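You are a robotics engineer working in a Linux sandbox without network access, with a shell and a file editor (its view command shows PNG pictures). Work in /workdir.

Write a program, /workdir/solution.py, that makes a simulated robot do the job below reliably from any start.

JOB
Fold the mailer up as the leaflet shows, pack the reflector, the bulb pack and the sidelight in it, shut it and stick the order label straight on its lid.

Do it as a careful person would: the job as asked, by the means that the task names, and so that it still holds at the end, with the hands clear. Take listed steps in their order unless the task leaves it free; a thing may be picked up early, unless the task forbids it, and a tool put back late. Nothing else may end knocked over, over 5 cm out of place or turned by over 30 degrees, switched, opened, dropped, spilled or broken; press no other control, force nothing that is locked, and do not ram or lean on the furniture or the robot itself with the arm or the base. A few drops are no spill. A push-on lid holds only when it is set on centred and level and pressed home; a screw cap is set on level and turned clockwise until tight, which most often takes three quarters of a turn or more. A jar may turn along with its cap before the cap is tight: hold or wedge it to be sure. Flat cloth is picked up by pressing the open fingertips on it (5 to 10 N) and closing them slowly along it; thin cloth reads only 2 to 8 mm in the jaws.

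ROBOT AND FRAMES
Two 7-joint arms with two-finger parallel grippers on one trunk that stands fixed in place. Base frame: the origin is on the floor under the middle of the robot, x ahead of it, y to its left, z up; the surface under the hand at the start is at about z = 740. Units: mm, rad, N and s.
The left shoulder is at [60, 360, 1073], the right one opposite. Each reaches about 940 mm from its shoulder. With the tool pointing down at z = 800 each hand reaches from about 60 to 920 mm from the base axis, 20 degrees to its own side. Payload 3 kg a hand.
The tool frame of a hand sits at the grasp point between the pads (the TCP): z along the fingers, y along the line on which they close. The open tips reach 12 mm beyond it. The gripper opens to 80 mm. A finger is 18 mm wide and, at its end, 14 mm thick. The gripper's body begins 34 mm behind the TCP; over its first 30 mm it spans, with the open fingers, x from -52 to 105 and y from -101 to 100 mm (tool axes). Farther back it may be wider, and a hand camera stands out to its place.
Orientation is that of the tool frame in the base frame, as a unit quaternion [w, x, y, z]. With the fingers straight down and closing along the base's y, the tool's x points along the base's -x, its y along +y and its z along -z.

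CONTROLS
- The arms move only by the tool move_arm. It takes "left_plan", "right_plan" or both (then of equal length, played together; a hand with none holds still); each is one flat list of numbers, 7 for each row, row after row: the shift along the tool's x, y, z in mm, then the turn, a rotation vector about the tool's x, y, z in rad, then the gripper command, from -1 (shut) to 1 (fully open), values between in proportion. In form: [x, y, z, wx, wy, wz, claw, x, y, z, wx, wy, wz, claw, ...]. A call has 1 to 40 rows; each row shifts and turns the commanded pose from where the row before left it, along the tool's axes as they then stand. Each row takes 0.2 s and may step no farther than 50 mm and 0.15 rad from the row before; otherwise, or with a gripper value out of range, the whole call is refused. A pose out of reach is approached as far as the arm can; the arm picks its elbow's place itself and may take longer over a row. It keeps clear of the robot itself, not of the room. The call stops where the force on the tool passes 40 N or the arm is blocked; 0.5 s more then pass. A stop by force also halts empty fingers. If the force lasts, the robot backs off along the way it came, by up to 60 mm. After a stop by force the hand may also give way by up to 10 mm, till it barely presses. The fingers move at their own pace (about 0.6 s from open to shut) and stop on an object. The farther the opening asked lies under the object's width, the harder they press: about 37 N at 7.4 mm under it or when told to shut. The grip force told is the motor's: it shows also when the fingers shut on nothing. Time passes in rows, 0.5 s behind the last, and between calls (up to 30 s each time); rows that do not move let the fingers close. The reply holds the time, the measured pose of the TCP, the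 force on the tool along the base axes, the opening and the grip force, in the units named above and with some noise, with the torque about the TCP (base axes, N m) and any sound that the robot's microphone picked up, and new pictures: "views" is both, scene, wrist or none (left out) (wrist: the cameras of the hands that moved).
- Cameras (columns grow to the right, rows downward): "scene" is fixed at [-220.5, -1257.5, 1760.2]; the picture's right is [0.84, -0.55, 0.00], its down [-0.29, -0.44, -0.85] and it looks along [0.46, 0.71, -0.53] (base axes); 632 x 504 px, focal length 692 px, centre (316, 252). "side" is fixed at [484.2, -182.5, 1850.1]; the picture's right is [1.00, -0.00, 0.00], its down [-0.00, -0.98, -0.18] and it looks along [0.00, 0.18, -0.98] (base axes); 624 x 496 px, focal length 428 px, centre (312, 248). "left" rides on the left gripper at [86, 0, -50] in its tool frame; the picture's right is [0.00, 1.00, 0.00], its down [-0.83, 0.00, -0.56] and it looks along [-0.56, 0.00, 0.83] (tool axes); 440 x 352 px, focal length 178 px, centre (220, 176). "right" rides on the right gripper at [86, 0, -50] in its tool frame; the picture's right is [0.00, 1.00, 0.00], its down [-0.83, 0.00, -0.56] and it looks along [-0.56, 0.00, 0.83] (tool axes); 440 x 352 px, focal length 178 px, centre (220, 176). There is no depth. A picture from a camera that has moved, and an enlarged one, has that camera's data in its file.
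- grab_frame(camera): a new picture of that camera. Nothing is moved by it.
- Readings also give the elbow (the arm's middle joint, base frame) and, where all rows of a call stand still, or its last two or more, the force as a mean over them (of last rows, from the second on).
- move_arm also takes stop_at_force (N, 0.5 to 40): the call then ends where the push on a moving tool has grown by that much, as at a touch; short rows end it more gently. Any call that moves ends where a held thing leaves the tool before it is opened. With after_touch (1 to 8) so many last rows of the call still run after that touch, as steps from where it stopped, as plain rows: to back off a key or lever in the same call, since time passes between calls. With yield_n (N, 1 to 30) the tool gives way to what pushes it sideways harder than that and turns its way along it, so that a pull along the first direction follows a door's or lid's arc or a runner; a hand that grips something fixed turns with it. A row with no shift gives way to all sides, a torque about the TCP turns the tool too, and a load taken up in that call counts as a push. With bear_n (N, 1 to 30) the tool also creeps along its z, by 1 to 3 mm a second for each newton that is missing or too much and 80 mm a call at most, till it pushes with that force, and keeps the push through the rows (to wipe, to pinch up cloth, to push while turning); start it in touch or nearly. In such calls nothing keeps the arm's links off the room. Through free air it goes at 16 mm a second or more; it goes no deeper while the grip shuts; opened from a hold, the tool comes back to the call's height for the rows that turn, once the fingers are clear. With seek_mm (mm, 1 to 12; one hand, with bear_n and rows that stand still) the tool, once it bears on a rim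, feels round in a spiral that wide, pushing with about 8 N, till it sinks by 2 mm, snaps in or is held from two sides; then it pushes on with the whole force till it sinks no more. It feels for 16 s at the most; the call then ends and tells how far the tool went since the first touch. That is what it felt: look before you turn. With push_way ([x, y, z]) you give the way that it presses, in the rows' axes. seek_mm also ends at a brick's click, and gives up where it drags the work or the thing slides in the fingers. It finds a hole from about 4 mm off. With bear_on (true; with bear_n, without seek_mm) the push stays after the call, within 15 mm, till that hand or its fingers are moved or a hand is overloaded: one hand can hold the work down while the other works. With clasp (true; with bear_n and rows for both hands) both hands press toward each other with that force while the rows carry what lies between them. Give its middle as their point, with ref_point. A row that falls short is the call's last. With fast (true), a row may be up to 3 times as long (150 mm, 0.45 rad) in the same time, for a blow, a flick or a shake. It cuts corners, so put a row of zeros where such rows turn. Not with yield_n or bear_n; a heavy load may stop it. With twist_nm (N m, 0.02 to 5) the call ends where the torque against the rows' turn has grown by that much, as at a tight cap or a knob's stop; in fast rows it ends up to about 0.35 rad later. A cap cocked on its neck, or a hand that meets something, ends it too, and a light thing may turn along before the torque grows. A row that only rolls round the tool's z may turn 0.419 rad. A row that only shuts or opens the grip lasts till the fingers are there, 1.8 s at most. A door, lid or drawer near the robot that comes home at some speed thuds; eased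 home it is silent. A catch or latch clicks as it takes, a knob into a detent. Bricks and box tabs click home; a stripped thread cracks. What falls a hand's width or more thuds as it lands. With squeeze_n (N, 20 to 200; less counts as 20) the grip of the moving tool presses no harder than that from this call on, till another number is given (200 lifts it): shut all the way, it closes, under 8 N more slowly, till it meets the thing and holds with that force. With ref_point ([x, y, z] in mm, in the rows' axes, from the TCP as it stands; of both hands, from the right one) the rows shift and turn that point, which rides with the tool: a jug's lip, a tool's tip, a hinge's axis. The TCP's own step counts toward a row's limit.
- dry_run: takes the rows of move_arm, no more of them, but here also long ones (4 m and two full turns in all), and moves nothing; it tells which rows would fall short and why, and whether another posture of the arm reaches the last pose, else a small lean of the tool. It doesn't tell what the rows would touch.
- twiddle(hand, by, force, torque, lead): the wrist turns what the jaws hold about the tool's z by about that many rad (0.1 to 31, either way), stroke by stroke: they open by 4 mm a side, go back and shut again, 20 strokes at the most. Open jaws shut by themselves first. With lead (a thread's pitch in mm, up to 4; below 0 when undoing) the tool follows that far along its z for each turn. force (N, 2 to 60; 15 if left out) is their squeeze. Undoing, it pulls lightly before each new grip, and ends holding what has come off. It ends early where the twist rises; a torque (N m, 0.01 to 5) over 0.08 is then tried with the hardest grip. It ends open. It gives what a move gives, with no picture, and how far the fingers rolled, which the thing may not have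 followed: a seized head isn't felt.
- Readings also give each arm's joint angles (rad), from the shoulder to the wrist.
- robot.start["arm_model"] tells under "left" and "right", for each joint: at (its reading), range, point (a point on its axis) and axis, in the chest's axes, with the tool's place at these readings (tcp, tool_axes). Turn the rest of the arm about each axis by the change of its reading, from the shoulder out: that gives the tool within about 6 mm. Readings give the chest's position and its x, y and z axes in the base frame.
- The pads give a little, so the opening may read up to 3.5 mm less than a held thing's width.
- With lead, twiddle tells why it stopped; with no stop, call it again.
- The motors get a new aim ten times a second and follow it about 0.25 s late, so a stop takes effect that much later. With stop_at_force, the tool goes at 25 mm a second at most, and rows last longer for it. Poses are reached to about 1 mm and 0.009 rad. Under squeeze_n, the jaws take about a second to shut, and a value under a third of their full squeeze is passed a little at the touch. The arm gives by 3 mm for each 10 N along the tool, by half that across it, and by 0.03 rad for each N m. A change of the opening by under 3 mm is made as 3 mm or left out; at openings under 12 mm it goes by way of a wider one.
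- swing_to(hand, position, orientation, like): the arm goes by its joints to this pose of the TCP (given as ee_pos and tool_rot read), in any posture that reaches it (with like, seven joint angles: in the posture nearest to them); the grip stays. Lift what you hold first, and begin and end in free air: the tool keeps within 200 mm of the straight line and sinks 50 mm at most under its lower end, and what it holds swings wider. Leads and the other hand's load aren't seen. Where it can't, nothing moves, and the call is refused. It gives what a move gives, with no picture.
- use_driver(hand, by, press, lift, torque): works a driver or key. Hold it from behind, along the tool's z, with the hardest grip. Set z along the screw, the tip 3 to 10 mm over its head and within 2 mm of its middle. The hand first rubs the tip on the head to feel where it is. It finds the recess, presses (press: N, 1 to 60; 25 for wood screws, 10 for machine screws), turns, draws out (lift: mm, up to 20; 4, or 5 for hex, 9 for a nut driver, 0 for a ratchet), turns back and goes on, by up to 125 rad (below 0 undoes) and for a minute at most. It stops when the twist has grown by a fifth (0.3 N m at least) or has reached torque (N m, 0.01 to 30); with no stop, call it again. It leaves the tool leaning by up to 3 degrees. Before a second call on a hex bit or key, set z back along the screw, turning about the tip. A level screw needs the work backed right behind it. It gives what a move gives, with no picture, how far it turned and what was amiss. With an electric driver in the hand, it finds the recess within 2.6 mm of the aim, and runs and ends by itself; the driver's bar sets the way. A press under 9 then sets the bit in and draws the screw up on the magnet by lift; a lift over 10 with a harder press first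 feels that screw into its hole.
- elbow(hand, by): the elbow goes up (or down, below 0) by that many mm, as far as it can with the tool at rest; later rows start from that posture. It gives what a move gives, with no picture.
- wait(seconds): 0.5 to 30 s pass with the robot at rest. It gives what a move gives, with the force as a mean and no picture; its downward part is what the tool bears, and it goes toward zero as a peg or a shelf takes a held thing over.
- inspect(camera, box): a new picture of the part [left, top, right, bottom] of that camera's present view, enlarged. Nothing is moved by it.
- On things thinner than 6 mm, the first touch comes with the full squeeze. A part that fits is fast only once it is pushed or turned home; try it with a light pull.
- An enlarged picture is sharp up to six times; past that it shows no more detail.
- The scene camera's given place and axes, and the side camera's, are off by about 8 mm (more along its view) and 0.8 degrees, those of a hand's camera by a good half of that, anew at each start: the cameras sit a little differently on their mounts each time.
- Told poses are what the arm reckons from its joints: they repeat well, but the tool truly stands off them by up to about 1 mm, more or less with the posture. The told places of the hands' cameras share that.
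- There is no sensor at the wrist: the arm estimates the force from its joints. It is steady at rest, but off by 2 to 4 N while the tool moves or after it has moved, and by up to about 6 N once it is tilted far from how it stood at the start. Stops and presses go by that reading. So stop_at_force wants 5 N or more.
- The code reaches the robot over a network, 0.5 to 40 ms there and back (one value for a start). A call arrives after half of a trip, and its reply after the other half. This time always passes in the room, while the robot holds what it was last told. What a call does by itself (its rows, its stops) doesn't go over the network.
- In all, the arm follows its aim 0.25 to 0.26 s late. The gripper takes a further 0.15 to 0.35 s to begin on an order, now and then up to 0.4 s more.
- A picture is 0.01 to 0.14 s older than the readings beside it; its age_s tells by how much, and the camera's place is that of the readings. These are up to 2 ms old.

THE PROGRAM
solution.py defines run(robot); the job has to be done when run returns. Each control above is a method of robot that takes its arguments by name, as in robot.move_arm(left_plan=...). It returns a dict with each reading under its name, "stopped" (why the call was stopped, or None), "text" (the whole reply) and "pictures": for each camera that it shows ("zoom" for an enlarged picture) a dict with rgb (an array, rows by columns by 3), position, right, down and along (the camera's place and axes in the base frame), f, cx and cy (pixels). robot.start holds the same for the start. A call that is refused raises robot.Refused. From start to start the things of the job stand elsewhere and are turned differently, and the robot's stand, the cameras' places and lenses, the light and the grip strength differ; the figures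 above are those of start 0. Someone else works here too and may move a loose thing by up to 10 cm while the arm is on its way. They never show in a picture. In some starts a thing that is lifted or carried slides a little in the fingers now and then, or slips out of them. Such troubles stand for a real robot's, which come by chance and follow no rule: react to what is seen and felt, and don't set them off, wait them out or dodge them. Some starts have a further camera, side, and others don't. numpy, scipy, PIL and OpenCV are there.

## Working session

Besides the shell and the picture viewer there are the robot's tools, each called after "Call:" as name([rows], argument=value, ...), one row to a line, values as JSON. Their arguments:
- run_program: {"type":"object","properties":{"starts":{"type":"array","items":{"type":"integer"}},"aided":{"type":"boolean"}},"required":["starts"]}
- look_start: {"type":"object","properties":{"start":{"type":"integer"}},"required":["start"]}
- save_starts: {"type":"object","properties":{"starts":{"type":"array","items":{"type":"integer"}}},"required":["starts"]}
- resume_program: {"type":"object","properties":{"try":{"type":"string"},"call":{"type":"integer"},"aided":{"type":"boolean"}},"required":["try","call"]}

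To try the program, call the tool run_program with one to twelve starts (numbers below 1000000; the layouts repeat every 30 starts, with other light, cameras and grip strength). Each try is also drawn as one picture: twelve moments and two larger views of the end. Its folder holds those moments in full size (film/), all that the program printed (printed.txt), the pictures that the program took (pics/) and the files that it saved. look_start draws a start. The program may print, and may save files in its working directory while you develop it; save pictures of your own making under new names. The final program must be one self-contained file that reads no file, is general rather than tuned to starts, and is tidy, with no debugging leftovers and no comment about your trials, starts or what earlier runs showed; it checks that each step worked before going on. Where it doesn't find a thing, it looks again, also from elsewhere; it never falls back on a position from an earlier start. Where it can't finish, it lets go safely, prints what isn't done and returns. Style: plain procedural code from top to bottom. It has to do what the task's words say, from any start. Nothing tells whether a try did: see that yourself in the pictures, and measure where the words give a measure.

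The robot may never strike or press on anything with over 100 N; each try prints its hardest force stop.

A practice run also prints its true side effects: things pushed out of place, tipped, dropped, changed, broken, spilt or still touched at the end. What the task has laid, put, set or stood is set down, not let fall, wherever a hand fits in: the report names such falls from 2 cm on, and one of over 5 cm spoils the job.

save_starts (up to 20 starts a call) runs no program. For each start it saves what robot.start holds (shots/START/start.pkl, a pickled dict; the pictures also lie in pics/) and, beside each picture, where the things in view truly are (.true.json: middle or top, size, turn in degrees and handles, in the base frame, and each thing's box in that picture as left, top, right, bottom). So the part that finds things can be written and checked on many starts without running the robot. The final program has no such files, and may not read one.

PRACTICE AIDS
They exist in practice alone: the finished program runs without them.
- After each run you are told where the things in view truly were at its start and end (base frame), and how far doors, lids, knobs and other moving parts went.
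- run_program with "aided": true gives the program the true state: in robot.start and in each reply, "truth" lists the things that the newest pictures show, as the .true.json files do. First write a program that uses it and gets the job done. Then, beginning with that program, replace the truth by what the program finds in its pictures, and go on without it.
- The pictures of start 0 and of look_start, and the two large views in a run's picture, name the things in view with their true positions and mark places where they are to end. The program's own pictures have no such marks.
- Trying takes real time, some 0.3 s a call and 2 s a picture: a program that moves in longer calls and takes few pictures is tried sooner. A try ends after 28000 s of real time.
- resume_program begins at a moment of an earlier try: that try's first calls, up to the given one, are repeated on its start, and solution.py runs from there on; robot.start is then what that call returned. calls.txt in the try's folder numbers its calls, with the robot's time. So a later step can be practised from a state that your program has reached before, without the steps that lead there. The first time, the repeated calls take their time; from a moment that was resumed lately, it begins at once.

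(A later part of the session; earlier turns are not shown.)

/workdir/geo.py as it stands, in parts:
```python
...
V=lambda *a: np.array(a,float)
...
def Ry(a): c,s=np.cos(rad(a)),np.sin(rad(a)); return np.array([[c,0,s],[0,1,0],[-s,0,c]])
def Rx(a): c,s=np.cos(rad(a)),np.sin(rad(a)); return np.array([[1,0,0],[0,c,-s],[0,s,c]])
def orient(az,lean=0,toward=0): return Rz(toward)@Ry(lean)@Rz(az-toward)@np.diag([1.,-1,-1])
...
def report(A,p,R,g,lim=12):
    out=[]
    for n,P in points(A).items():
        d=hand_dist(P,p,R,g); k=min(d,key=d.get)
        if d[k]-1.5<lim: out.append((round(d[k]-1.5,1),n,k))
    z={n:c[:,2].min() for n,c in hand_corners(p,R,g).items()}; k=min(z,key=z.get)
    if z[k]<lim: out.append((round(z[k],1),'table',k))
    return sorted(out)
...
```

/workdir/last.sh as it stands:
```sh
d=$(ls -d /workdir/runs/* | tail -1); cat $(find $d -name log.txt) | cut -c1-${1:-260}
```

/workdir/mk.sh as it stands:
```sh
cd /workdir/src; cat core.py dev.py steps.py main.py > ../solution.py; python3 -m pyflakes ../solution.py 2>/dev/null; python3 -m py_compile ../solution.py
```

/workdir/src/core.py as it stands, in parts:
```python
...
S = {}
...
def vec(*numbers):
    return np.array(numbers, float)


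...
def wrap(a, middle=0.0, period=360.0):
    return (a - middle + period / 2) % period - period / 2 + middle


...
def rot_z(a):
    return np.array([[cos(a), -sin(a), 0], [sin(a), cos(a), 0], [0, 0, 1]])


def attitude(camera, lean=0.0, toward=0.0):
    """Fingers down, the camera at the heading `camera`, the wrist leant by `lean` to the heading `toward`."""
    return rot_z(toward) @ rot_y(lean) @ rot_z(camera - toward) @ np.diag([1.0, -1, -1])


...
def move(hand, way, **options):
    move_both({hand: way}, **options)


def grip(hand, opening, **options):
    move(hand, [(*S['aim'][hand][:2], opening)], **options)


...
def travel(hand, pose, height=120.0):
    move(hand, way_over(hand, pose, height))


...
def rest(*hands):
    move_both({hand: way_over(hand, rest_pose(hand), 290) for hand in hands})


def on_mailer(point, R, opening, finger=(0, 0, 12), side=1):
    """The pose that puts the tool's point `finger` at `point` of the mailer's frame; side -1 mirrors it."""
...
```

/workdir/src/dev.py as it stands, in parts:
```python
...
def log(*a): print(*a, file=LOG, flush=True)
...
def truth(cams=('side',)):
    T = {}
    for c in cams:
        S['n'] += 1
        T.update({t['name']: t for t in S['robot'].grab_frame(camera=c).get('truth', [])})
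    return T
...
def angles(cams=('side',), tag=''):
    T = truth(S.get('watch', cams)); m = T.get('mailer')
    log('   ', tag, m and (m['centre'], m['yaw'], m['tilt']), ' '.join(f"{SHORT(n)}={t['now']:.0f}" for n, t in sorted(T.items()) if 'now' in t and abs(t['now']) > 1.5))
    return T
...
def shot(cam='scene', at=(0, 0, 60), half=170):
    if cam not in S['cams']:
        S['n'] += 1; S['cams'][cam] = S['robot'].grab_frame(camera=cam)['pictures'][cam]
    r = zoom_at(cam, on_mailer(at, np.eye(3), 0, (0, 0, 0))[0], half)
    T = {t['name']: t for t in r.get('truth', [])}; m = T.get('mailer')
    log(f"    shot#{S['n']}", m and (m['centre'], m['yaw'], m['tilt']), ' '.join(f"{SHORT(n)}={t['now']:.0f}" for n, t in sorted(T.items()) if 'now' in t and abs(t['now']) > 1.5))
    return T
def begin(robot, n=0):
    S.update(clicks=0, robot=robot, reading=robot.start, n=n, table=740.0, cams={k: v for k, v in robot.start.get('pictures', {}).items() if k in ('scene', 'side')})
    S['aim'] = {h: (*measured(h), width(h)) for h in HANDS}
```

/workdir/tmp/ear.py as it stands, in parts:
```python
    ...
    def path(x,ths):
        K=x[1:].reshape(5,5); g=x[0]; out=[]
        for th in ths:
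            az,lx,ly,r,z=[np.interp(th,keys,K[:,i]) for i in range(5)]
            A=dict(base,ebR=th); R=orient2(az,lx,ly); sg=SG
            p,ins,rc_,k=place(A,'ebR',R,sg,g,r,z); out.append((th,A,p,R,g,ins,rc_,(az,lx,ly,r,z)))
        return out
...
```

```bash
cd /workdir && cat geo.py && cat mock.py && cat rect.py && cat mont.py && ls runs tmp
```

```text
# offline geometry: hand boxes, mailer panels, arm kinematics
import numpy as np, pickle, cv2
from scipy.spatial.transform import Rotation as Rot
rad=np.radians
V=lambda *a: np.array(a,float)
def Rv(v): return Rot.from_rotvec(v).as_matrix()
def Rz(a): c,s=np.cos(rad(a)),np.sin(rad(a)); return np.array([[c,-s,0],[s,c,0],[0,0,1]])
def Ry(a): c,s=np.cos(rad(a)),np.sin(rad(a)); return np.array([[c,0,s],[0,1,0],[-s,0,c]])
def Rx(a): c,s=np.cos(rad(a)),np.sin(rad(a)); return np.array([[1,0,0],[0,c,-s],[0,s,c]])
def orient(az,lean=0,toward=0): return Rz(toward)@Ry(lean)@Rz(az-toward)@np.diag([1.,-1,-1])
def orient2(az,lx,ly): return orient(az,np.hypot(lx,ly),np.degrees(np.arctan2(ly,lx)))
I3=np.eye(3)
def bx(x,y,z,R=I3): return (V(np.mean(x),np.mean(y),np.mean(z)),V(np.ptp(x),np.ptp(y),np.ptp(z))/2,R)
def hand_boxes(g):
    B={}
    for s,n in((1,'p'),(-1,'m')):
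        B['tip'+n]=bx((-9,9),(s*g/2,s*(g/2+13.5)),(-5.5,12))
        B['mid'+n]=bx((-9,9),(s*g/2,s*(g/2+17)),(-12,-5.5))
        B['mid2'+n]=bx((-9.5,9.5),(s*g/2,s*(g/2+21)),(-19,-12))
        B['up'+n]=bx((-10,10),(s*g/2,s*(g/2+24)),(-34,-19))
    B['b1']=bx((-19,19),(-100,100),(-48,-34)); B['b2']=bx((-23,23),(-100,100),(-70,-48)); B['b3']=bx((-27,27),(-100,100),(-108,-70))
    B['black']=bx((-52,-30),(-22,22),(-82,-45))
    B['cam']=(V(90,0,-64),V(13,13,13),Ry(-34)); B['brk']=(V(52,0,-80),V(28,8,5),Ry(-22))
    B['l7a']=bx((-44,44),(-25,25),(-215,-108)); B['l7b']=bx((-25,25),(-44,44),(-215,-108)); B['l7c']=(V(0,0,-161),V(36,36,53),I3)
    return B
CORN=np.array([[i,j,k] for i in(-1,1) for j in(-1,1) for k in(-1,1)],float)
def hand_dist(P,p,R,g,skip=()):
    Q=(P-p)@R; out={}
    for n,(c,h,Rb) in hand_boxes(g).items():
        if n in skip: continue
        d=np.abs((Q-c)@Rb)-h
        out[n]=float((np.linalg.norm(np.maximum(d,0),axis=1)+np.minimum(d.max(1),0)).min())
    return out
def hand_corners(p,R,g): return {n:(c+(CORN*h)@Rb.T)@R.T+p for n,(c,h,Rb) in hand_boxes(g).items()}
def hand_points(p,R,g,step=12):
    out=[]
    for n,(c,h,Rb) in hand_boxes(g).items():
        G=np.stack(np.meshgrid(*[np.linspace(-1,1,max(2,int(2*x/step)+1)) for x in h]),-1).reshape(-1,3)
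        G=G[np.abs(G).max(1)>.999]; out.append((c+(G*h)@Rb.T)@R.T+p)
    return np.vstack(out)
def mir(P): return [(-x,y) for x,y in P]
EARF=[(85,-54),(131,-54),(131,-96),(108,-110),(85,-112)]; EARB=[(x,-y) for x,y in EARF]
WING=[(77.2,116),(97,120),(110,131),(122,145),(131,159),(131,187),(77.2,205)]
def rc(x0,x1,y0,y1): return [(x0,y0),(x1,y0),(x1,y1),(x0,y1)]
# name: (parent, outline, hinge point, hinge axis)
PAN={'base':(None,rc(-88.2,88.2,-51.5,51.5),None,None),
 'front':('base',rc(-85,85,-114.5,-51.5),(0,-51.5),(-1,0)),'back':('base',rc(-85,85,51.5,114.5),(0,51.5),(1,0)),
 'lid':('back',rc(-77.2,77.2,114.5,214.2),(0,114.5),(1,0)),
 'flap':('lid',[(-72,214.2),(72,214.2),(72,250),(66,264),(52,270),(-52,270),(-66,264),(-72,250)],(0,214.2),(1,0))}
for s,n,f in((1,'R',lambda P:P),(-1,'L',mir)):
    PAN['ef'+n]=('front',f(EARF),(85*s,0),(0,-s)); PAN['eb'+n]=('back',f(EARB),(85*s,0),(0,-s)); PAN['w'+n]=('lid',f(WING),(77.2*s,0),(0,-s))
    PAN['o'+n]=('base',f(rc(88.2,151.2,-52.5,52.5)),(88.2*s,0),(0,-s)); PAN['t'+n]=('o'+n,f(rc(151.2,158,-50,50)),(151.2*s,0),(0,-s)); PAN['i'+n]=('t'+n,f(rc(158,218,-48.5,48.5)),(158*s,0),(0,-s))
def fill(poly,step=6):
    poly=np.array(poly,np.float32); pts=[]
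    for a,b in zip(poly,np.roll(poly,1,0)): pts+=list(np.linspace(a,b,int(np.linalg.norm(a-b)/3)+2))
    for x in np.arange(poly[:,0].min(),poly[:,0].max(),step):
        for y in np.arange(poly[:,1].min(),poly[:,1].max(),step):
            if cv2.pointPolygonTest(poly,(float(x),float(y)),False)>0: pts.append((x,y))
    pts=np.array(pts,float); return np.c_[pts,np.full(len(pts),1.5)]
FILL={n:fill(v[1],9) for n,v in PAN.items()}
def frames(A):
    F={}
    for n,(par,_,pt,ax) in PAN.items():
        if par is None: F[n]=(I3,np.zeros(3)); continue
        R=Rv(V(*ax,0)*rad(A.get(n,0))); h=V(*pt,1.5); Rp,tp=F[par]
        F[n]=(Rp@R,Rp@(h-R@h)+tp)
    return F
def points(A,names=None):
    F=frames(A); return {n:FILL[n]@F[n][0].T+F[n][1] for n in (names or PAN)}
def outlines(A):
    F=frames(A); return {n:np.c_[np.array(v[1],float),np.full(len(v[1]),1.5)]@F[n][0].T+F[n][1] for n,v in PAN.items()}
def report(A,p,R,g,lim=12):
    out=[]
    for n,P in points(A).items():
        d=hand_dist(P,p,R,g); k=min(d,key=d.get)
        if d[k]-1.5<lim: out.append((round(d[k]-1.5,1),n,k))
    z={n:c[:,2].min() for n,c in hand_corners(p,R,g).items()}; k=min(z,key=z.get)
    if z[k]<lim: out.append((round(z[k],1),'table',k))
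    return sorted(out)
def draw(scenes,fn,view=(-60,25),size=420,scale=0.85):
    ims=[]
    for A,hands in scenes:
        im=np.full((size,size,3),255,np.uint8); az,el=view
        d=-V(np.cos(rad(el))*np.cos(rad(az)),np.cos(rad(el))*np.sin(rad(az)),np.sin(rad(el))); r=np.cross(d,V(0,0,1)); r/=np.linalg.norm(r); dn=np.cross(d,r)
        pr=lambda P:np.int32(np.c_[(P-V(0,0,70))@r,(P-V(0,0,70))@dn]*scale+size/2)
        for n,P in outlines(A).items(): cv2.polylines(im,[pr(P)],True,(30,90,160),1,cv2.LINE_AA)
        for (p,R,g),col in zip(hands,((200,0,0),(0,140,0))):
            for n,C in hand_corners(p,R,g).items(): cv2.polylines(im,[cv2.convexHull(pr(C))],True,col,1,cv2.LINE_AA)
        ims.append(im)
    while len(ims)%4: ims.append(np.full((size,size,3),255,np.uint8))
    cv2.imwrite(fn,np.vstack([np.hstack(ims[i:i+4]) for i in range(0,len(ims),4)]))
# left arm (mirror poses for the right one)
AM=pickle.load(open('/workdir/shots/0/start.pkl','rb'))['arm_model']['left']
Q0=np.array(AM['at']); LIM=np.array(AM['range']); PT=np.array(AM['point'])+V(0,0,1073); AX=np.array(AM['axis']); AX/=np.linalg.norm(AX,axis=1)[:,None]
T0=np.array(AM['tcp'])+V(0,0,1073); R0=np.array(AM['tool_axes']).T
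def fk(q):
    R=I3; t=np.zeros(3); P=[]; A=[]
    for i in range(7):
        P.append(R@PT[i]+t); A.append(R@AX[i]); Ri=Rv(AX[i]*(q[i]-Q0[i])); t=R@(PT[i]-Ri@PT[i])+t; R=R@Ri
    return R@T0+t,R@R0,np.array(P),np.array(A)
def ik(p,R,q=None,it=60):
    q=(Q0 if q is None else q).copy(); mid=LIM.mean(1); rng=np.ptp(LIM,axis=1)/2
    for _ in range(it):
        pp,RR,P,A=fk(q); e=np.r_[(p-pp)/300,Rot.from_matrix(R@RR.T).as_rotvec()]
        J=np.vstack([np.cross(A,pp-P).T/300,A.T]); Jp=J.T@np.linalg.inv(J@J.T+1e-4*np.eye(6))
        u=(q-mid)/rng; dq=Jp@e+(np.eye(7)-Jp@J)@(-0.5*u**7-0.05*(q-Q0)*V(0,0,1,0,0,0,0))
        q=np.clip(q+dq*min(1,.4/np.abs(dq).max()),LIM[:,0],LIM[:,1])
    pp,RR,P,A=fk(q)
    return q,np.linalg.norm(p-pp)+300*np.linalg.norm(Rot.from_matrix(R@RR.T).as_rotvec()),P
MY=np.diag([1.,-1,1])
def margin(q): m=np.minimum(q-LIM[:,0],LIM[:,1]-q); return int(np.degrees(m.min())),int(m.argmin())+1
# runs step code against a kinematic mock; prints table / hand-hand / arm-arm clearance and joint margins per call
import geo, numpy as np, sys, pickle, inspect
from geo import V, Rv, MY
from scipy.spatial.transform import Rotation as Rot
def load():
    ns={}; exec(''.join(open(f'/workdir/src/{n}.py').read() for n in ('core','dev','steps')).replace("open('log.txt', 'w')","open('/dev/null','w')"),ns)
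    for n in ('angles','shot','note','truth','exact'): ns[n]=lambda *a,**k: None
    return ns
def seg(a,b,n=8): return np.linspace(a,b,n)
class Mock:
    def __init__(s,ns,quiet=False):
        s.ns=ns; s.P={h:[V(470,400*k,1030),geo.orient(180),80.] for h,k in(('left',1),('right',-1))}; s.q={h:None for h in s.P}; s.t=0; s.trace=[]; s.quiet=quiet; s.worst={}
        s.start=s.reading(); s.A=None
    def reading(s):
        r={'stopped':None,'text':'','t':s.t}
        for h,(p,R,g) in s.P.items():
            q=Rot.from_matrix(R).as_quat(); r[h+'_ee_pos']=list(p); r[h+'_tool_rot']=[q[3],*q[:3]]; r[h+'_width']=g; r[h+'_contact_force']=[0,0,0]
        return r
    def arm(s,h):
        p,R,g=s.P[h]; m=MY if h=='right' else np.eye(3)
        s.q[h],e,P=geo.ik(m@p,m@R@m,s.q[h],8 if s.q[h] is not None else 40)
        pts=np.vstack([seg(P[3],P[4]),seg(P[4],P[6],3),seg(P[6],m@(p-110*R[:,2]),4)])@m
        return e,geo.margin(s.q[h]),pts
    def wait(s,seconds): s.t+=seconds; return s.reading()
    def move_arm(s,left_plan=None,right_plan=None,**k):
        plans={h:np.reshape(v,(-1,7)) for h,v in(('left',left_plan),('right',right_plan)) if v is not None}
        n=len(next(iter(plans.values()))); tab=(99,''); hh=aa=az=999; jm=(99,0); ee=0; pan=(99,)
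        for i in range(n):
            for h,rows in plans.items():
                r=rows[i]; assert np.linalg.norm(r[:3])<=50 and np.linalg.norm(r[3:6])<=.15
                p,R,g=s.P[h]; s.P[h]=[p+R@r[:3],R@Rv(r[3:6]),(r[6]+1)*40]
            arms={h:s.arm(h) for h in s.P}
            for h in plans:
                z={n:c[:,2].min()-740 for n,c in geo.hand_corners(*s.P[h]).items() if not n.startswith(('tip','mid','up'))}; kk=min(z,key=z.get); tab=min(tab,(round(z[kk]),kk))
                ee=max(ee,arms[h][0]); jm=min(jm,arms[h][1]); az=min(az,arms[h][2][:11,2].min()-740-60)
            if np.linalg.norm(s.P['left'][0]-s.P['right'][0])<420: hh=min(hh,min(geo.hand_dist(geo.hand_points(*s.P['left'],20),*s.P['right']).values()))
            aa=min(aa,np.linalg.norm(arms['left'][2][:,None]-arms['right'][2][None],axis=2).min()-115)
            s.trace.append({h:tuple(v) for h,v in s.P.items()})
        s.t+=.2*n+.5
        fr=[f for f in inspect.stack() if f.function not in('move_arm','order','move_both','move','travel','grip')][0]
        bad=tab[0]<6 or hh<22 or aa<15 or jm[0]<6 or ee>3 or az<10
        if bad or not s.quiet: print(f"{'!!' if bad else '  '}{fr.function[:16]:16} {'+'.join(h[0] for h in plans)} n{n} t{s.t:.0f} table{tab} hands {hh:.0f} arms {aa:.0f} wrist {az:.0f} joint{jm} err {ee:.0f}")
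        return s.reading()
def start(mailer,quiet=False):
    ns=load(); m=Mock(ns,quiet); ns['begin'](m); ns['S']['mailer']=mailer; return ns,m
import numpy as np, json, cv2
from PIL import Image
def load(p):
    c=json.load(open(p.replace('.png','.json'))); c['rgb']=np.array(Image.open(p).convert('RGB')); return c
def proj(c,P):
    d=np.asarray(P,float)-np.array(c['position']); z=d@np.array(c['along'])
    return np.stack([c['cx']+c['f']*(d@np.array(c['right']))/z,c['cy']+c['f']*(d@np.array(c['down']))/z],-1)
def rect(c,o,yaw,xr,yr,s=3,z=None):
    xs=np.arange(xr[0],xr[1],1/s); ys=np.arange(yr[1],yr[0],-1/s)
    X,Y=np.meshgrid(xs,ys); ca,sa=np.cos(yaw),np.sin(yaw)
    P=np.stack([o[0]+ca*X-sa*Y,o[1]+sa*X+ca*Y,np.full_like(X,o[2])],-1)
    uv=(proj(c,P)-0.5).astype(np.float32)
    return cv2.remap(c['rgb'],uv[...,0],uv[...,1],cv2.INTER_CUBIC)
def grid(im,xr,yr,s,step=20):
    im=im.copy()
    for x in range(int(np.ceil(xr[0]/step))*step,int(xr[1]),step):
        u=int((x-xr[0])*s); im[::4,u]=(255,255,0); cv2.putText(im,str(x),(u+2,12),0,0.4,(255,255,255),1)
    for y in range(int(np.ceil(yr[0]/step))*step,int(yr[1]),step):
        v=min(int((yr[1]-y)*s),im.shape[0]-1); im[v,::4]=(255,255,0); cv2.putText(im,str(y),(2,v-2),0,0.4,(255,255,255),1)
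    return im
import sys
from PIL import Image, ImageDraw
def mont(files,out,cols=3,w=None):
    ims=[Image.open(f).convert('RGB') for f in files]
    if w: ims=[im.resize((w,int(im.height*w/im.width)),Image.LANCZOS) for im in ims]
    cw=max(i.width for i in ims); ch=max(i.height for i in ims)
    rows=(len(ims)+cols-1)//cols
    W=Image.new('RGB',(cw*cols,ch*rows))
    d=ImageDraw.Draw(W)
    for i,im in enumerate(ims):
        W.paste(im,((i%cols)*cw,(i//cols)*ch)); d.text(((i%cols)*cw+3,(i//cols)*ch+3),files[i].split('/')[-1],fill=(255,255,0))
    W.save(out)
if __name__=='__main__':
    mont(sys.argv[4:],sys.argv[1],int(sys.argv[2]),int(sys.argv[3]) or None)
runs:
002_start0
003_start0
004_start16
005_start0
006_start16
007_start16
008_start16
009_start4
010_start4
011_start4
012_start13
013_start13
014_start13
015_start13
016_start13
017_start13
018_start14
019_start14
020_start14
021_start14
022_start14
023_start14
024_start14
025_start14
026_start14
027_start14
028_start14
029_start14
030_start14
031_start14
032_start14
033_start14
034_start14
035_start14
036_start14
037_start14

tmp:
a.png
ear.py
g0.png
g1.png
g2.png
g3.png
g4.png
leaf.png
o1
o2
sides.png
t1.py
t2.py
t3.py
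```

```bash
cd /workdir && ls runs/037_start14 runs/037_start14/pics runs/036_start14/pics | head -80; cat lib1.py | head -150; nproc; free -g
```

```text
runs/036_start14/pics:
169_side.json
169_side.png
170_right.json
170_right.png
173_side.json
173_side.png
174_right.json
174_right.png
176_side.json
176_side.png
177_right.json
177_right.png
179_side.json
179_side.png
180_right.json
180_right.png
184_side.json
184_side.png
185_right.json
185_right.png
191_side.json
191_side.png
192_right.json
192_right.png
195_side.json
195_side.png
196_right.json
196_right.png
198_side.json
198_side.png
199_right.json
199_right.png
201_side.json
201_side.png
202_right.json
202_right.png
205_side.json
205_side.png
206_right.json
206_right.png
208_side.json
208_side.png
209_right.json
209_right.png
215_side.json
215_side.png
216_left.json
216_left.png
219_side.json
219_side.png
220_left.json
220_left.png
223_side.json
223_side.png
224_left.json
224_left.png
226_side.json
226_side.png
227_left.json
227_left.png
230_side.json
230_side.png
231_left.json
231_left.png
238_side.json
238_side.png
239_left.json
239_left.png
241_side.json
241_side.png
242_left.json
242_left.png
244_side.json
244_side.png
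245_left.json
245_left.png
247_side.json
247_side.png
248_left.json
import numpy as np
from scipy.spatial.transform import Rotation as Rot
rad=np.radians
def q2R(q): return Rot.from_quat([q[1],q[2],q[3],q[0]]).as_matrix()
def R2q(R):
    q=Rot.from_matrix(R).as_quat(); return [float(q[3]),float(q[0]),float(q[1]),float(q[2])]
def Rz(a): return Rot.from_rotvec([0,0,rad(a)]).as_matrix()
def Ry(a): return Rot.from_rotvec([0,rad(a),0]).as_matrix()
def Rx(a): return Rot.from_rotvec([rad(a),0,0]).as_matrix()
DOWN=np.diag([-1.,1,-1])
V=lambda *a: np.array(a,float)
S={}
LOG=open('log.txt','w')
def log(*a): print(*a,file=LOG,flush=True)
def init(robot):
    S['robot']=robot; S['r']=robot.start; S['g']={h:robot.start[h+'_width'] for h in('left','right')}
    S['c']={h:pose(h) for h in('left','right')}; S['n']=0
def pose(h): return np.array(S['r'][h+'_ee_pos']),q2R(S['r'][h+'_tool_rot'])
def rows(h,way,step,turn):
    p0,R0=S['c'][h]; out=[]; g=S['g'][h]
    for w in way:
        p1,R1=w[0],w[1]
        if len(w)>2: g=w[2]
        rv=Rot.from_matrix(R0.T@R1).as_rotvec()
        n=int(max(1,np.ceil(np.linalg.norm(p1-p0)/step-1e-6),np.ceil(np.linalg.norm(rv)/turn)))
        R=R0
        for i in range(n):
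            row=[float(v) for v in list(R.T@(p1-p0)/n)+list(rv/n)+[np.clip(g/40-1,-1,1)]]
            R=R@Rot.from_rotvec(rv/n).as_matrix()
            out.append((row,p0+(p1-p0)*(i+1)/n,R,g))
        p0,R0=p1,R1
    return out
def note(h,tag=''):
    r=S['r']; p,R=pose(h)
    ex=[l for l in r['text'].split('\n') if not (l.startswith(('left_','right_','chest','t:','truth','stopped in','stops so')) or 'allow a turn' in l)]
    q=S['R'].T@(p-S['o']); F=S['R'].T@np.array(r[h+'_contact_force']); e=S['R'].T@(S['c'][h][0]-p)
    f=lambda v:' '.join('%.1f'%x for x in v)
    log(f"#{S['n']} {tag} {h[0]} p {f(q)} | e {f(e)} | F {f(F)} w{r[h+'_width']}",(r['stopped'] or '')[:75],*[e[:200] for e in ex])
def call(name,**k):
    S['n']+=1
    return getattr(S['robot'],name)(**k)
def play(plans,tag='',**k):
    n=max(len(v) for v in plans.values())
    for h,v in plans.items():
        while len(v)<n: v.append(([0]*6+[v[-1][0][6]],)+v[-1][1:])
    for i in range(0,n,40):
        r=S['r']=call('move_arm',**{h+'_plan':sum([x[0] for x in v[i:i+40]],[]) for h,v in plans.items()},**k)
        for h,v in plans.items():
            last=v[i:i+40][-1]; S['g'][h]=last[3]
            if r['stopped'] and "row's line" in r['stopped']:
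                j=i+int(r['stopped'].split('row ')[1].split()[0])-1
                a=v[j-1][1] if j>i else S['c'][h][0]; d=v[j][1]-a
                S['c'][h]=(a+d*((pose(h)[0]-a)@d)/max(d@d,1e-9),v[j][2])
            elif r['stopped'] or 'out of reach' in r['text'] or 'bear_n' in k: S['c'][h]=pose(h)
            else: S['c'][h]=last[1:3]
        if r['stopped']: break
    for h in plans: note(h,tag)
def move(h,way,step=45,turn=.14,tag='',**k): play({h:rows(h,way,step,turn)},tag,**k)
def still(h,n=2,tag='',**k): move(h,[S['c'][h]]*n,tag=tag,**k)
def M(p,R,*g): return (S['o']+S['R']@np.array(p,float),S['R']@R)+g
def truth(cam='side'):
    r=call('grab_frame',camera=cam)
    T={t['name']:t for t in r.get('truth',[])}
    return T
def angles(cams=('side',)):
    T={}
    for c in cams: T.update(truth(c))
    m=T.get('mailer')
    log('   ',m and (m['centre'],m['yaw'],m['tilt']),{n[7:]:t['now'] for n,t in T.items() if 'now' in t and abs(t['now'])>1.5})
    return T
def frame_from_truth(T):
    m=T['mailer']; S['o']=V(m['centre'][0],m['centre'][1],740); S['R']=Rz(m['yaw'])
def zoom_at(cam,P,half):
    c=S['robot'].start['pictures'][cam]
    d=np.array(P,float)-np.array(c['position']); z=d@np.array(c['along'])
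    u=c['cx']+c['f']*(d@np.array(c['right']))/z; v=c['cy']+c['f']*(d@np.array(c['down']))/z
    r=c['f']*half/z; H,W=c['rgb'].shape[:2]
    return call('inspect',camera=cam,box=[float(b) for b in [max(0,u-r*1.25),max(0,v-r),min(W,u+r*1.25),min(H,v+r)]])
# tool down in the mailer frame, camera side pointing to azimuth az (deg)
def D(az): return Rz(az-180)@DOWN
def tip(p,R,off=(0,0,12)): return np.array(p,float)-R@np.array(off,float)
def drag(h,o,yaw,at=(0,30)):
    R=D(-90)
    move(h,[M((at[0],at[1],150),R,80),M(tip((at[0],at[1],8),R),R)])
    move(h,[M(tip((at[0],at[1],0),R),R)],step=2)
    S['o']=V(o[0],o[1],740); S['R']=Rz(yaw)
    move(h,[M(tip((at[0],at[1],0),R),R)],step=15,turn=.08); still(h)
    move(h,[M(tip((at[0],at[1],8),R),R)],step=4)
    move(h,[M(tip((at[0],at[1],100),R),R)])
def park(h):
    move(h,[(pose(h)[0]+V(0,0,60),S['c'][h][1]),(V(480,330 if h=='left' else -380,1000),DOWN)])
2
               total        used        free      shared  buff/cache   available
Mem:               3           0           3           0           0           3
Swap:              0           0           0
```

View /workdir/runs/002_start0/pics/005_zoom.png

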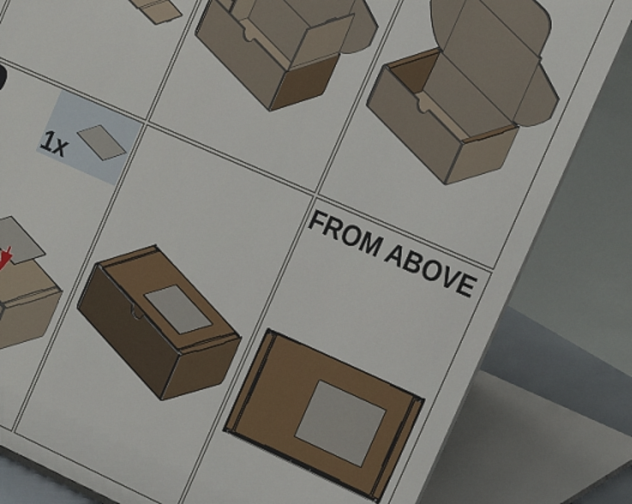

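View /workdir/start0/pics/000_scene.png

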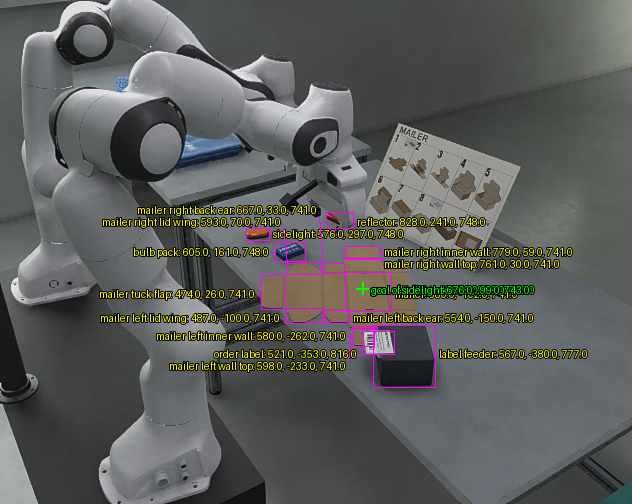

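```bash
cd /workdir && ls runs/018_start14 runs/017_start13 runs/020_start14; grep -ln "reflector" runs/*/solution.py runs/*/*/solution.py 2>/dev/null; 
```

```text
runs/017_start13:
calls.txt
film
film.png
log.txt
pics
printed.txt
solution.py

runs/018_start14:
calls.txt
film
film.png
log.txt
pics
printed.txt
solution.py

runs/020_start14:
calls.txt
film
film.png
log.txt
pics
printed.txt
solution.py
runs/018_start14/solution.py
runs/019_start14/solution.py
```

```bash
cd /workdir && sed -n '/^def park_good\|^def run\|^def take\|^def clasp/,$p' runs/018_start14/solution.py | head -120; cat runs/018_start14/log.txt | cut -c1-200 | head -50; diff runs/018_start14/solution.py runs/019_start14/solution.py | head -60
```

```text
def clasp(target):
    def poses(gap, z):
        R = attitude(180)
        return {'left': on_mailer((0, 270 + gap, z), R, 0, inner_corner(R, (0, -1, 0), 0)), 'right': on_mailer((25, -114.5 - gap, z), R, 0, inner_corner(R, (0, 1, 0), 0))}
    move_both({h: way_over(h, p, 110) for h, p in poses(8, 8).items()})
    move_both({h: [p, poses(-1, .5)[h]] for h, p in poses(6, .5).items()}, step=2.5)
    a, b = vec(*S['mailer']), vec(*target); ways = {h: [] for h in HANDS}
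    for t in np.linspace(0, 1, 12)[1:]:
        S['mailer'] = tuple(a + (b - a) * t)
        for h, p in poses(-1, .5).items(): ways[h].append(p)
    move_both(ways)
    move_both({h: [p, poses(8, 80)[h]] for h, p in poses(6, .5).items()})


def run(robot):
    begin(robot); rest(*HANDS)
    T = truth(('side', 'scene')); exact(T)
    pick_place(T, 'bulb pack', (620, 300)); pick_place(T, 'sidelight', (320, 300)); pick_place(T, 'reflector', (520, 380))
    clasp((460, -80, 0)); exact(angles())
    fold_front_wall(); exact(angles())
    fold_back_wall(); rest(*HANDS); angles()
#1 t2 l p 470 400 278 e 0.2 0.0 0.4 F 1 -0 -0 w80 
#1 t2 r p 470 -400 278 e -0.2 0.3 -0.4 F -1 -1 1 w80 
#4 t6 l p 194 174 4 e 0.1 0.6 -0.1 F -0 1 -0 w65 
#5 t7 l p 194 174 4 e 0.2 -0.1 -0.1 F -0 0 -0 w42 
#6 t10 l p 297 376 5 e 0.2 -0.5 -0.4 F 1 -0 -1 w42 
#7 t11 l p 297 375 4 e 0.4 0.4 0.5 F 1 0 -0 w65 
#8 t13 l p 57 328 4 e 0.2 0.6 -0.1 F -1 0 -1 w65 
#9 t15 l p 57 329 4 e 0.2 0.0 0.0 F -1 0 -1 w34 
#10 t17 l p 7 448 5 e -0.0 -0.2 -0.3 F -0 1 -0 w34 
#11 t18 l p 7 447 4 e -0.2 0.4 0.1 F -1 2 -0 w65 
#12 t20 l p 6 448 73 e 157.3 -77.8 -69.0 F 1 1 -1 w65  left hand out of reach, approached as far as the arm can: row 2 (row 2: joint 6, 7 at its end (1 is at the shoulder); short by 6.0 mm and 0.0 rad
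295c295
<     pick_place(T, 'bulb pack', (620, 300)); pick_place(T, 'sidelight', (320, 300)); pick_place(T, 'reflector', (520, 380))
---
>     pick_place(T, 'bulb pack', (620, 300)); pick_place(T, 'sidelight', (730, 300)); pick_place(T, 'reflector', (520, 400))
```

```bash
cd /workdir && grep -n -A22 "^def pick_place" runs/019_start14/solution.py; cat runs/037_start14/log.txt | cut -c1-330 | head -24; ls runs/037_start14/pics
```

```text
271:def pick_place(T, name, to):
272-    t = T[name]; p = vec(*t['centre'][:2], 740 + 16); R = attitude(wrap(t['yaw'], 150, 180))
273-    travel('left', (p, R, 65), 90); grip('left', 0)
274-    R2 = attitude(180)
275-    move('left', way_over('left', (vec(*to, 740 + 16.5), R2, 0), 36)); grip('left', 65)
276-
277-
278-def clasp(target):
279-    def poses(gap, z):
280-        R = attitude(180)
281-        return {'left': on_mailer((0, 270 + gap, z), R, 0, inner_corner(R, (0, -1, 0), 0)), 'right': on_mailer((25, -114.5 - gap, z), R, 0, inner_corner(R, (0, 1, 0), 0))}
282-    move_both({h: way_over(h, p, 110) for h, p in poses(8, 8).items()})
283-    move_both({h: [p, poses(-1, .5)[h]] for h, p in poses(6, .5).items()}, step=2.5)
284-    a, b = vec(*S['mailer']), vec(*target); ways = {h: [] for h in HANDS}
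285-    for t in np.linspace(0, 1, 12)[1:]:
286-        S['mailer'] = tuple(a + (b - a) * t)
287-        for h, p in poses(-1, .5).items(): ways[h].append(p)
288-    move_both(ways)
289-    move_both({h: [p, poses(8, 80)[h]] for h, p in poses(6, .5).items()})
290-
291-
292-def run(robot):
293-    begin(robot); rest(*HANDS)
#231 t409 l p -333 160 63 e -1.2 -0.2 0.0 F -1 -0 1 w80 
{'name': 'mailer', 'centre': [474.0, -1.0, 741.0], 'size': [176.0, 103.0, 3.0], 'yaw': -91.0, 'tilt': 0, 'foot_top_z': [740.0, 743.0]}
{'name': 'reflector', 'centre': [519.0, 399.0, 748.0], 'size': [90.0, 36.0, 16.0], 'yaw': -1.0, 'tilt': 0, 'foot_top_z': [740.0, 756.0]}
{'name': 'mailer inside', 'top': [478.0, -2.0, 743.0], 'size': [132.0, 76.0], 'yaw': -91.0}
{'name': 'bulb pack', 'centre': [620.0, 299.0, 748.0], 'size': [70.0, 44.0, 16.0], 'yaw': 180.0, 'tilt': 0, 'foot_top_z': [740.0, 756.0]}
{'name': 'sidelight', 'centre': [730.0, 300.0, 748.0], 'size': [70.0, 36.0, 16.0], 'yaw': 178.0, 'tilt': 0, 'foot_top_z': [740.0, 756.0]}
{'name': 'mailer left lid wing', 'centre': [524.0, 98.0, 854.0], 'handles': [[524.0, 121.0, 864.0]], 'moves': 'turns', 'axis': [-0.06, 0.0, 1.0], 'pivot': [524.0, 74.0, 853.0], 'now': 0.0, 'shut_open': [90.0, 0.0]}
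{'name': 'mailer left back ear', 'centre': [504.0, 83.0, 771.0], 'handles': [[488.0, 84.0, 768.0]], 'moves': 'turns', 'axis': [0.0, 0.0, 1.0], 'pivot': [527.0, 82.0, 774.0], 'now': 89.4, 'shut_open': [90.0, 0.0]}
{'name': 'mailer left wall top', 'centre': [476.0, 84.0, 804.0], 'moves': 'turns', 'axis': [1.0, -0.02, 0.0], 'pivot': [476.0, 87.0, 804.0], 'now': 90.5, 'shut_open': [90.0, 0.0]}
{'name': 'mailer left outer wall', 'centre': [476.0, 87.0, 773.0], 'moves': 'turns', 'axis': [1.0, -0.02, 0.0], 'pivot': [476.0, 87.0, 741.0], 'now': 89.6, 'shut_open': [90.0, 0.0]}
{'name': 'label feeder', 'centre': [406.0, -554.0, 777.0], 'size': [120.0, 118.0, 75.0], 'yaw': -75.0, 'tilt': 0, 'foot_top_z': [740.0, 815.0]}
{'name': 'mailer left inner wall', 'centre': [476.0, 80.0, 774.0], 'handles': [[476.0, 79.0, 750.0]], 'moves': 'turns', 'axis': [1.0, -0.02, 0.0], 'pivot': [476.0, 80.0, 804.0], 'now': 88.8, 'shut_open': [90.0, 0.0]}
{'name': 'mailer left front ear', 'centre': [447.0, 84.0, 772.0], 'handles': [[463.0, 84.0, 768.0]], 'moves': 'turns', 'axis': [0.01, 0.0, -1.0], 'pivot': [424.0, 84.0, 774.0], 'now': 89.4, 'shut_open': [90.0, 0.0]}
{'name': 'mailer right lid wing', 'centre': [520.0, -103.0, 854.0], 'handles': [[519.0, -125.0, 864.0]], 'moves': 'turns', 'axis': [0.06, 0.0, -1.0], 'pivot': [521.0, -79.0, 853.0], 'now': 0.0, 'shut_open': [90.0, 0.0]}
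{'name': 'mailer back wall', 'centre': [525.0, -3.0, 773.0], 'moves': 'turns', 'axis': [-0.02, -1.0, 0.0], 'pivot': [525.0, -3.0, 741.0], 'now': 90.2, 'shut_open': [90.0, 0.0]}
{'name': 'mailer lid', 'centre': [522.0, -2.0, 854.0], 'moves': 'turns', 'axis': [-0.02, -1.0, 0.0], 'pivot': [525.0, -3.0, 804.0], 'now': 3.4, 'shut_open': [90.0, 0.0]}
{'name': 'mailer tuck flap', 'centre': [506.0, -2.0, 929.0], 'handles': [[497.0, -2.0, 947.0]], 'moves': 'turns', 'axis': [-0.02, -1.0, 0.0], 'pivot': [519.0, -2.0, 904.0], 'now': 23.9, 'shut_open': [90.0, 0.0]}
#235 t412 l p -401 79 64 e -1.8 -0.4 -0.5 F -1 -1 -1 w80 
#238 t415 l p -400 -11 278 e -0.9 0.3 -0.3 F 0 1 -0 w80 
    shot#240 ([474.0, -1.0, 741.0], -91.0, 0) lfe=89 low=90 lwt=90 rbe=89 rfe=89 riw=92 row=90 rwt=87
282_left.json
282_left.png
283_zoom.json
283_zoom.png
284_zoom.json
284_zoom.png
286_left.json
286_left.png
287_zoom.json
287_zoom.png
289_side.json
289_side.png
290_zoom.json
290_zoom.png
```

```bash
cd /workdir && cat >> src/steps.py <<'EOF'


GOODS = {'reflector': (90, 36), 'bulb pack': (70, 44), 'sidelight': (70, 36)}


def take_good(name, place):
    x, y, yaw = place
    R = attitude(wrap(yaw, 150, 180))
    travel('left', (vec(x, y, S['table'] + 20), R, GOODS[name][1] + 22), 90)
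    grip('left', 0)


def put_in(name, xs, y):
    def at(x, z, opening=0):
        return on_mailer((x, y, z), attitude(270), opening)

    travel('left', at(xs[0], 90), 110)
    move('left', [at(x, 21.5) for x in xs], step=10)
    angles()  # DEV
    move('left', [at(xs[-1], 21.5, GOODS[name][1] + 6)] * 3 + [at(xs[-1], 90, GOODS[name][1] + 6)], step=20)
EOF
cat > src/main.py <<'EOF'


def goods():
    T = truth(('left',)); x, y, yaw = S['mailer']
    for n in GOODS:
        if n in T: log('     ', n, np.round(rot_z(-yaw) @ (vec(*T[n]['centre']) - vec(x, y, 740)), 0), wrap(T[n]['yaw'] - yaw - 90, 0, 180), T[n]['tilt'])

def run(robot):
    begin(robot, 230); S['mailer'] = (474, -1, -91)
    take_good('reflector', (519, 399, -1)); put_in('reflector', [-33], 2); goods()
    take_good('bulb pack', (620, 299, 180)); put_in('bulb pack', [16, -12], 4); goods()
    take_good('sidelight', (730, 300, 178)); put_in('sidelight', [32], 4); goods()
    rest('left')
    shot('side'); shot('scene')
EOF
sh mk.sh
```

```text
(no output)
```

Call:
resume_program(try="036_start14", call=230, aided=true)

```text
start 14: the program crashed; ended at 415 s after 5 calls; force stops 1, the hardest at 58 N; side effects: sp reflector is still touched; picture: runs/038_start14/film.png
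truly, at the start (base frame, mm): mailer middle [422.0, -136.0, 741.0], turned 14.0 degrees; reflector middle [491.0, 263.0, 748.0], turned -117.0 degrees; mailer inside top [421.0, -132.0, 743.0], turned 14.0 degrees; bulb pack middle [568.0, 80.0, 748.0], turned 176.0 degrees; sidelight middle [398.0, 197.0, 748.0], turned -158.0 degrees; order label middle [354.0, -568.0, 816.0], turned -75.0 degrees; mailer front wall middle [441.0, -216.0, 741.0], turned to 0.0 degrees (shut 90.0, open 0.0); mailer left front ear middle [337.0, -241.0, 741.0], turned to -0.0 degrees (shut 90.0, open 0.0); mailer right front ear middle [545.0, -190.0, 741.0], turned to -0.0 degrees (shut 90.0, open 0.0); mailer left outer wall middle [305.0, -165.0, 741.0], turned to -0.0 degrees (shut 90.0, open 0.0); label feeder middle [406.0, -554.0, 777.0], turned -75.0 degrees; mailer left wall top middle [271.0, -173.0, 741.0], turned to -0.0 degrees (shut 90.0, open 0.0); mailer right outer wall middle [538.0, -108.0, 741.0], turned to -0.0 degrees (shut 90.0, open 0.0); mailer left inner wall middle [238.0, -181.0, 741.0], turned to -0.0 degrees (shut 90.0, open 0.0); mailer right wall top middle [572.0, -99.0, 741.0], turned to -0.0 degrees (shut 90.0, open 0.0); mailer back wall middle [402.0, -55.0, 741.0], turned to -0.0 degrees (shut 90.0, open 0.0)
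truly, at the end (base frame, mm): mailer middle [475.0, -57.0, 741.0], turned -97.0 degrees; reflector middle [484.0, 29.0, 814.0], turned -1.0 degrees; mailer inside top [479.0, -57.0, 743.0], turned -97.0 degrees; bulb pack middle [620.0, 299.0, 748.0], turned 180.0 degrees; sidelight middle [730.0, 300.0, 748.0], turned 178.0 degrees; order label middle [354.0, -568.0, 816.0], turned -75.0 degrees; mailer left wall top middle [485.0, 28.0, 804.0], turned to 93.9 degrees (shut 90.0, open 0.0); mailer left outer wall middle [486.0, 31.0, 773.0], turned to 89.6 degrees (shut 90.0, open 0.0); mailer left inner wall middle [485.0, 24.0, 773.0], turned to 85.4 degrees (shut 90.0, open 0.0); mailer left front ear middle [456.0, 31.0, 772.0], turned to 89.7 degrees (shut 90.0, open 0.0); mailer left lid wing middle [539.0, 36.0, 854.0], turned to -0.5 degrees (shut 90.0, open 0.0); mailer lid middle [527.0, -63.0, 854.0], turned to 2.0 degrees (shut 90.0, open 0.0); mailer front wall middle [424.0, -51.0, 773.0], turned to 89.4 degrees (shut 90.0, open 0.0); mailer back wall middle [527.0, -63.0, 773.0], turned to 88.8 degrees (shut 90.0, open 0.0); mailer tuck flap middle [515.0, -62.0, 930.0], turned to 23.5 degrees (shut 90.0, open 0.0); mailer right wall top middle [465.0, -142.0, 805.0], turned to 87.2 degrees (shut 90.0, open 0.0)
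truly, parts that move: mailer front wall turns from 90 (shut) to 0 (open) degrees: 0 at the start, 0 to 89.4 on the way, 89.4 at the end; mailer left front ear turns from 90 (shut) to 0 (open) degrees: -0 at the start, -0 to 90.3 on the way, 89.7 at the end; mailer right front ear turns from 90 (shut) to 0 (open) degrees: -0 at the start, -0 to -0 on the way, -0 at the end; mailer left outer wall turns from 90 (shut) to 0 (open) degrees: -0 at the start, -0 to 89.7 on the way, 89.6 at the end; mailer left wall top turns from 90 (shut) to 0 (open) degrees: -0 at the start, -0 to 93.9 on the way, 93.9 at the end; mailer right outer wall turns from 90 (shut) to 0 (open) degrees: -0 at the start, -0 to -0 on the way, -0 at the end; mailer left inner wall turns from 90 (shut) to 0 (open) degrees: -0 at the start, -0 to 88.8 on the way, 85.4 at the end; mailer right wall top turns from 90 (shut) to 0 (open) degrees: -0 at the start, -0 to 87.2 on the way, 87.2 at the end
Traceback (most recent call last):
  File "solution.py", line 453, in run
    take_good('reflector', (519, 399, -1)); put_in('reflector', [-33], 2); goods()
                                            ~~~~~~^^^^^^^^^^^^^^^^^^^^^^^
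  File "solution.py", line 441, in put_in
    move('left', [at(x, 21.5) for x in xs], step=10)
    ~~~~^^^^^^^^^^^^^^^^^^^^^^^^^^^^^^^^^^^^^^^^^^^^
  File "solution.py", line 125, in move
    move_both({hand: way}, **options)
    ~~~~~~~~~^^^^^^^^^^^^^^^^^^^^^^^^
  File "solution.py", line 120, in move_both
    raise Trouble('the arm was stopped: ' + (stop or 'a pose is out of reach'))
<run_path>.Trouble: the arm was stopped: stopped in row 4 (left hand): the force on the tool passed its limit at 58 N (the readings are from after the stop); the commanded pose is now the measured one
```

```bash
cd /workdir && sh last.sh; ls $(ls -d runs/* | tail -1)/pics | grep png
```

```text
#231 t409 l p -398 38 9 e -2.3 -0.0 -0.6 F -1 0 -0 w58 
#232 t410 l p -399 38 8 e -1.8 0.1 -0.4 F -1 0 -0 w32 
#233 t413 l p -31 5 100 e -1.6 -2.8 -9.9 F -0 -0 -0 w0 stopped in row 12 (left hand): the held thing left the tool; the commanded 
#234 t414 l p -33 2 90 e 0.5 0.4 0.1 F -0 -0 3 w0 
#235 t415 l p -33 1 82 e 0.1 0.7 -30.9 F -1 -1 1 w0 stopped in row 4 (left hand): the force on the tool passed its limit at 58 ls: cannot access 'runs/038_start14/pics': No such file or directory
```

```bash
cd /workdir && cat > tmp/t4.py <<'EOF'
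import sys; sys.path.insert(0,'/workdir')
from geo import *
def A(lid=8,flap=27,w=0): return dict(front=90,back=90,lid=lid,flap=flap,efR=90,efL=90,ebR=90,ebL=90,oR=90,oL=90,tR=90,tL=90,iR=90,iL=90,wR=w,wL=w)
def pose(x,y,z,fw,sd):
    R=Ry(sd)@Rx(fw)@orient(270)
    return V(x,y,z)-12*R[:,2],R
for name,x,y,z,fw,sd,g in [('refl',-46,-10,15,10,14,42),('refl',-46,-10,17,10,14,42),('refl',-45,-12,18,8,12,42),('refl',-45,-12,50,12,12,36),('refl',-40,-14,82,16,6,36),
   ('bulb',-2,-14,26,10,0,50),('bulb',-2,-18,25,8,0,50),('bulb',-2,-14,82,16,0,44),('side',44,-12,28,8,-12,42),('side',44,-12,28,10,-12,42)]:
    p,R=pose(x,y,z,fw,sd); print(name,x,y,z,fw,sd,report(A(),p,R,g,9))
EOF
python3 tmp/t4.py
```

```text
refl -46 -10 15 10 14 [(-1.6, 'iL', 'upp'), (-0.6, 'front', 'b3'), (-0.2, 'tL', 'upp'), (1.1, 'efL', 'upp'), (2.9, 'oL', 'b1'), (3.3, 'base', 'tipm'), (3.6, 'flap', 'l7a'), (np.float64(5.1), 'table', 'tipm'), (7.5, 'ebL', 'tipp')]
refl -46 -10 17 10 14 [(-2.1, 'iL', 'upp'), (-0.7, 'tL', 'upp'), (0.8, 'front', 'b3'), (1.0, 'efL', 'upp'), (3.2, 'flap', 'l7a'), (4.0, 'oL', 'upp'), (5.3, 'base', 'tipm'), (np.float64(7.1), 'table', 'tipm'), (7.4, 'ebL', 'tipp')]
refl -45 -12 18 8 12 [(-2.5, 'iL', 'upp'), (-1.6, 'flap', 'l7a'), (-1.2, 'tL', 'upp'), (0.7, 'efL', 'upp'), (3.8, 'oL', 'upp'), (5.0, 'front', 'b2'), (8.1, 'base', 'tipm')]
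refl -45 -12 50 12 12 [(4.4, 'flap', 'l7a'), (4.4, 'iL', 'tipp'), (5.6, 'tL', 'tipp'), (7.3, 'efL', 'tipp')]
refl -40 -14 82 16 6 [(7.0, 'flap', 'black')]
bulb -2 -14 26 10 0 [(2.0, 'oL', 'b1'), (2.0, 'oR', 'b1'), (2.0, 'tL', 'b1'), (2.0, 'tR', 'b1'), (2.1, 'iL', 'b1'), (2.1, 'iR', 'b1'), (5.5, 'efL', 'b1'), (5.5, 'efR', 'b1'), (5.6, 'flap', 'l7a')]
bulb -2 -18 25 8 0 [(1.9, 'oL', 'b1'), (1.9, 'oR', 'b1'), (2.0, 'iL', 'b1'), (2.0, 'iR', 'b1'), (2.0, 'tL', 'b1'), (2.0, 'tR', 'b1'), (3.5, 'flap', 'l7a'), (5.2, 'efL', 'b1'), (5.2, 'efR', 'b1'), (7.5, 'front', 'b1')]
bulb -2 -14 82 16 0 [(7.7, 'flap', 'black')]
side 44 -12 28 8 -12 [(-3.0, 'flap', 'l7a'), (-0.1, 'tR', 'upm'), (0.0, 'iR', 'upm'), (3.2, 'efR', 'mid2m'), (5.0, 'oR', 'upm'), (6.5, 'front', 'b2')]
side 44 -12 28 10 -12 [(-0.5, 'tR', 'upm'), (-0.4, 'iR', 'upm'), (3.0, 'efR', 'mid2m'), (3.0, 'flap', 'l7a'), (4.3, 'front', 'b2'), (4.8, 'oR', 'upm')]
```

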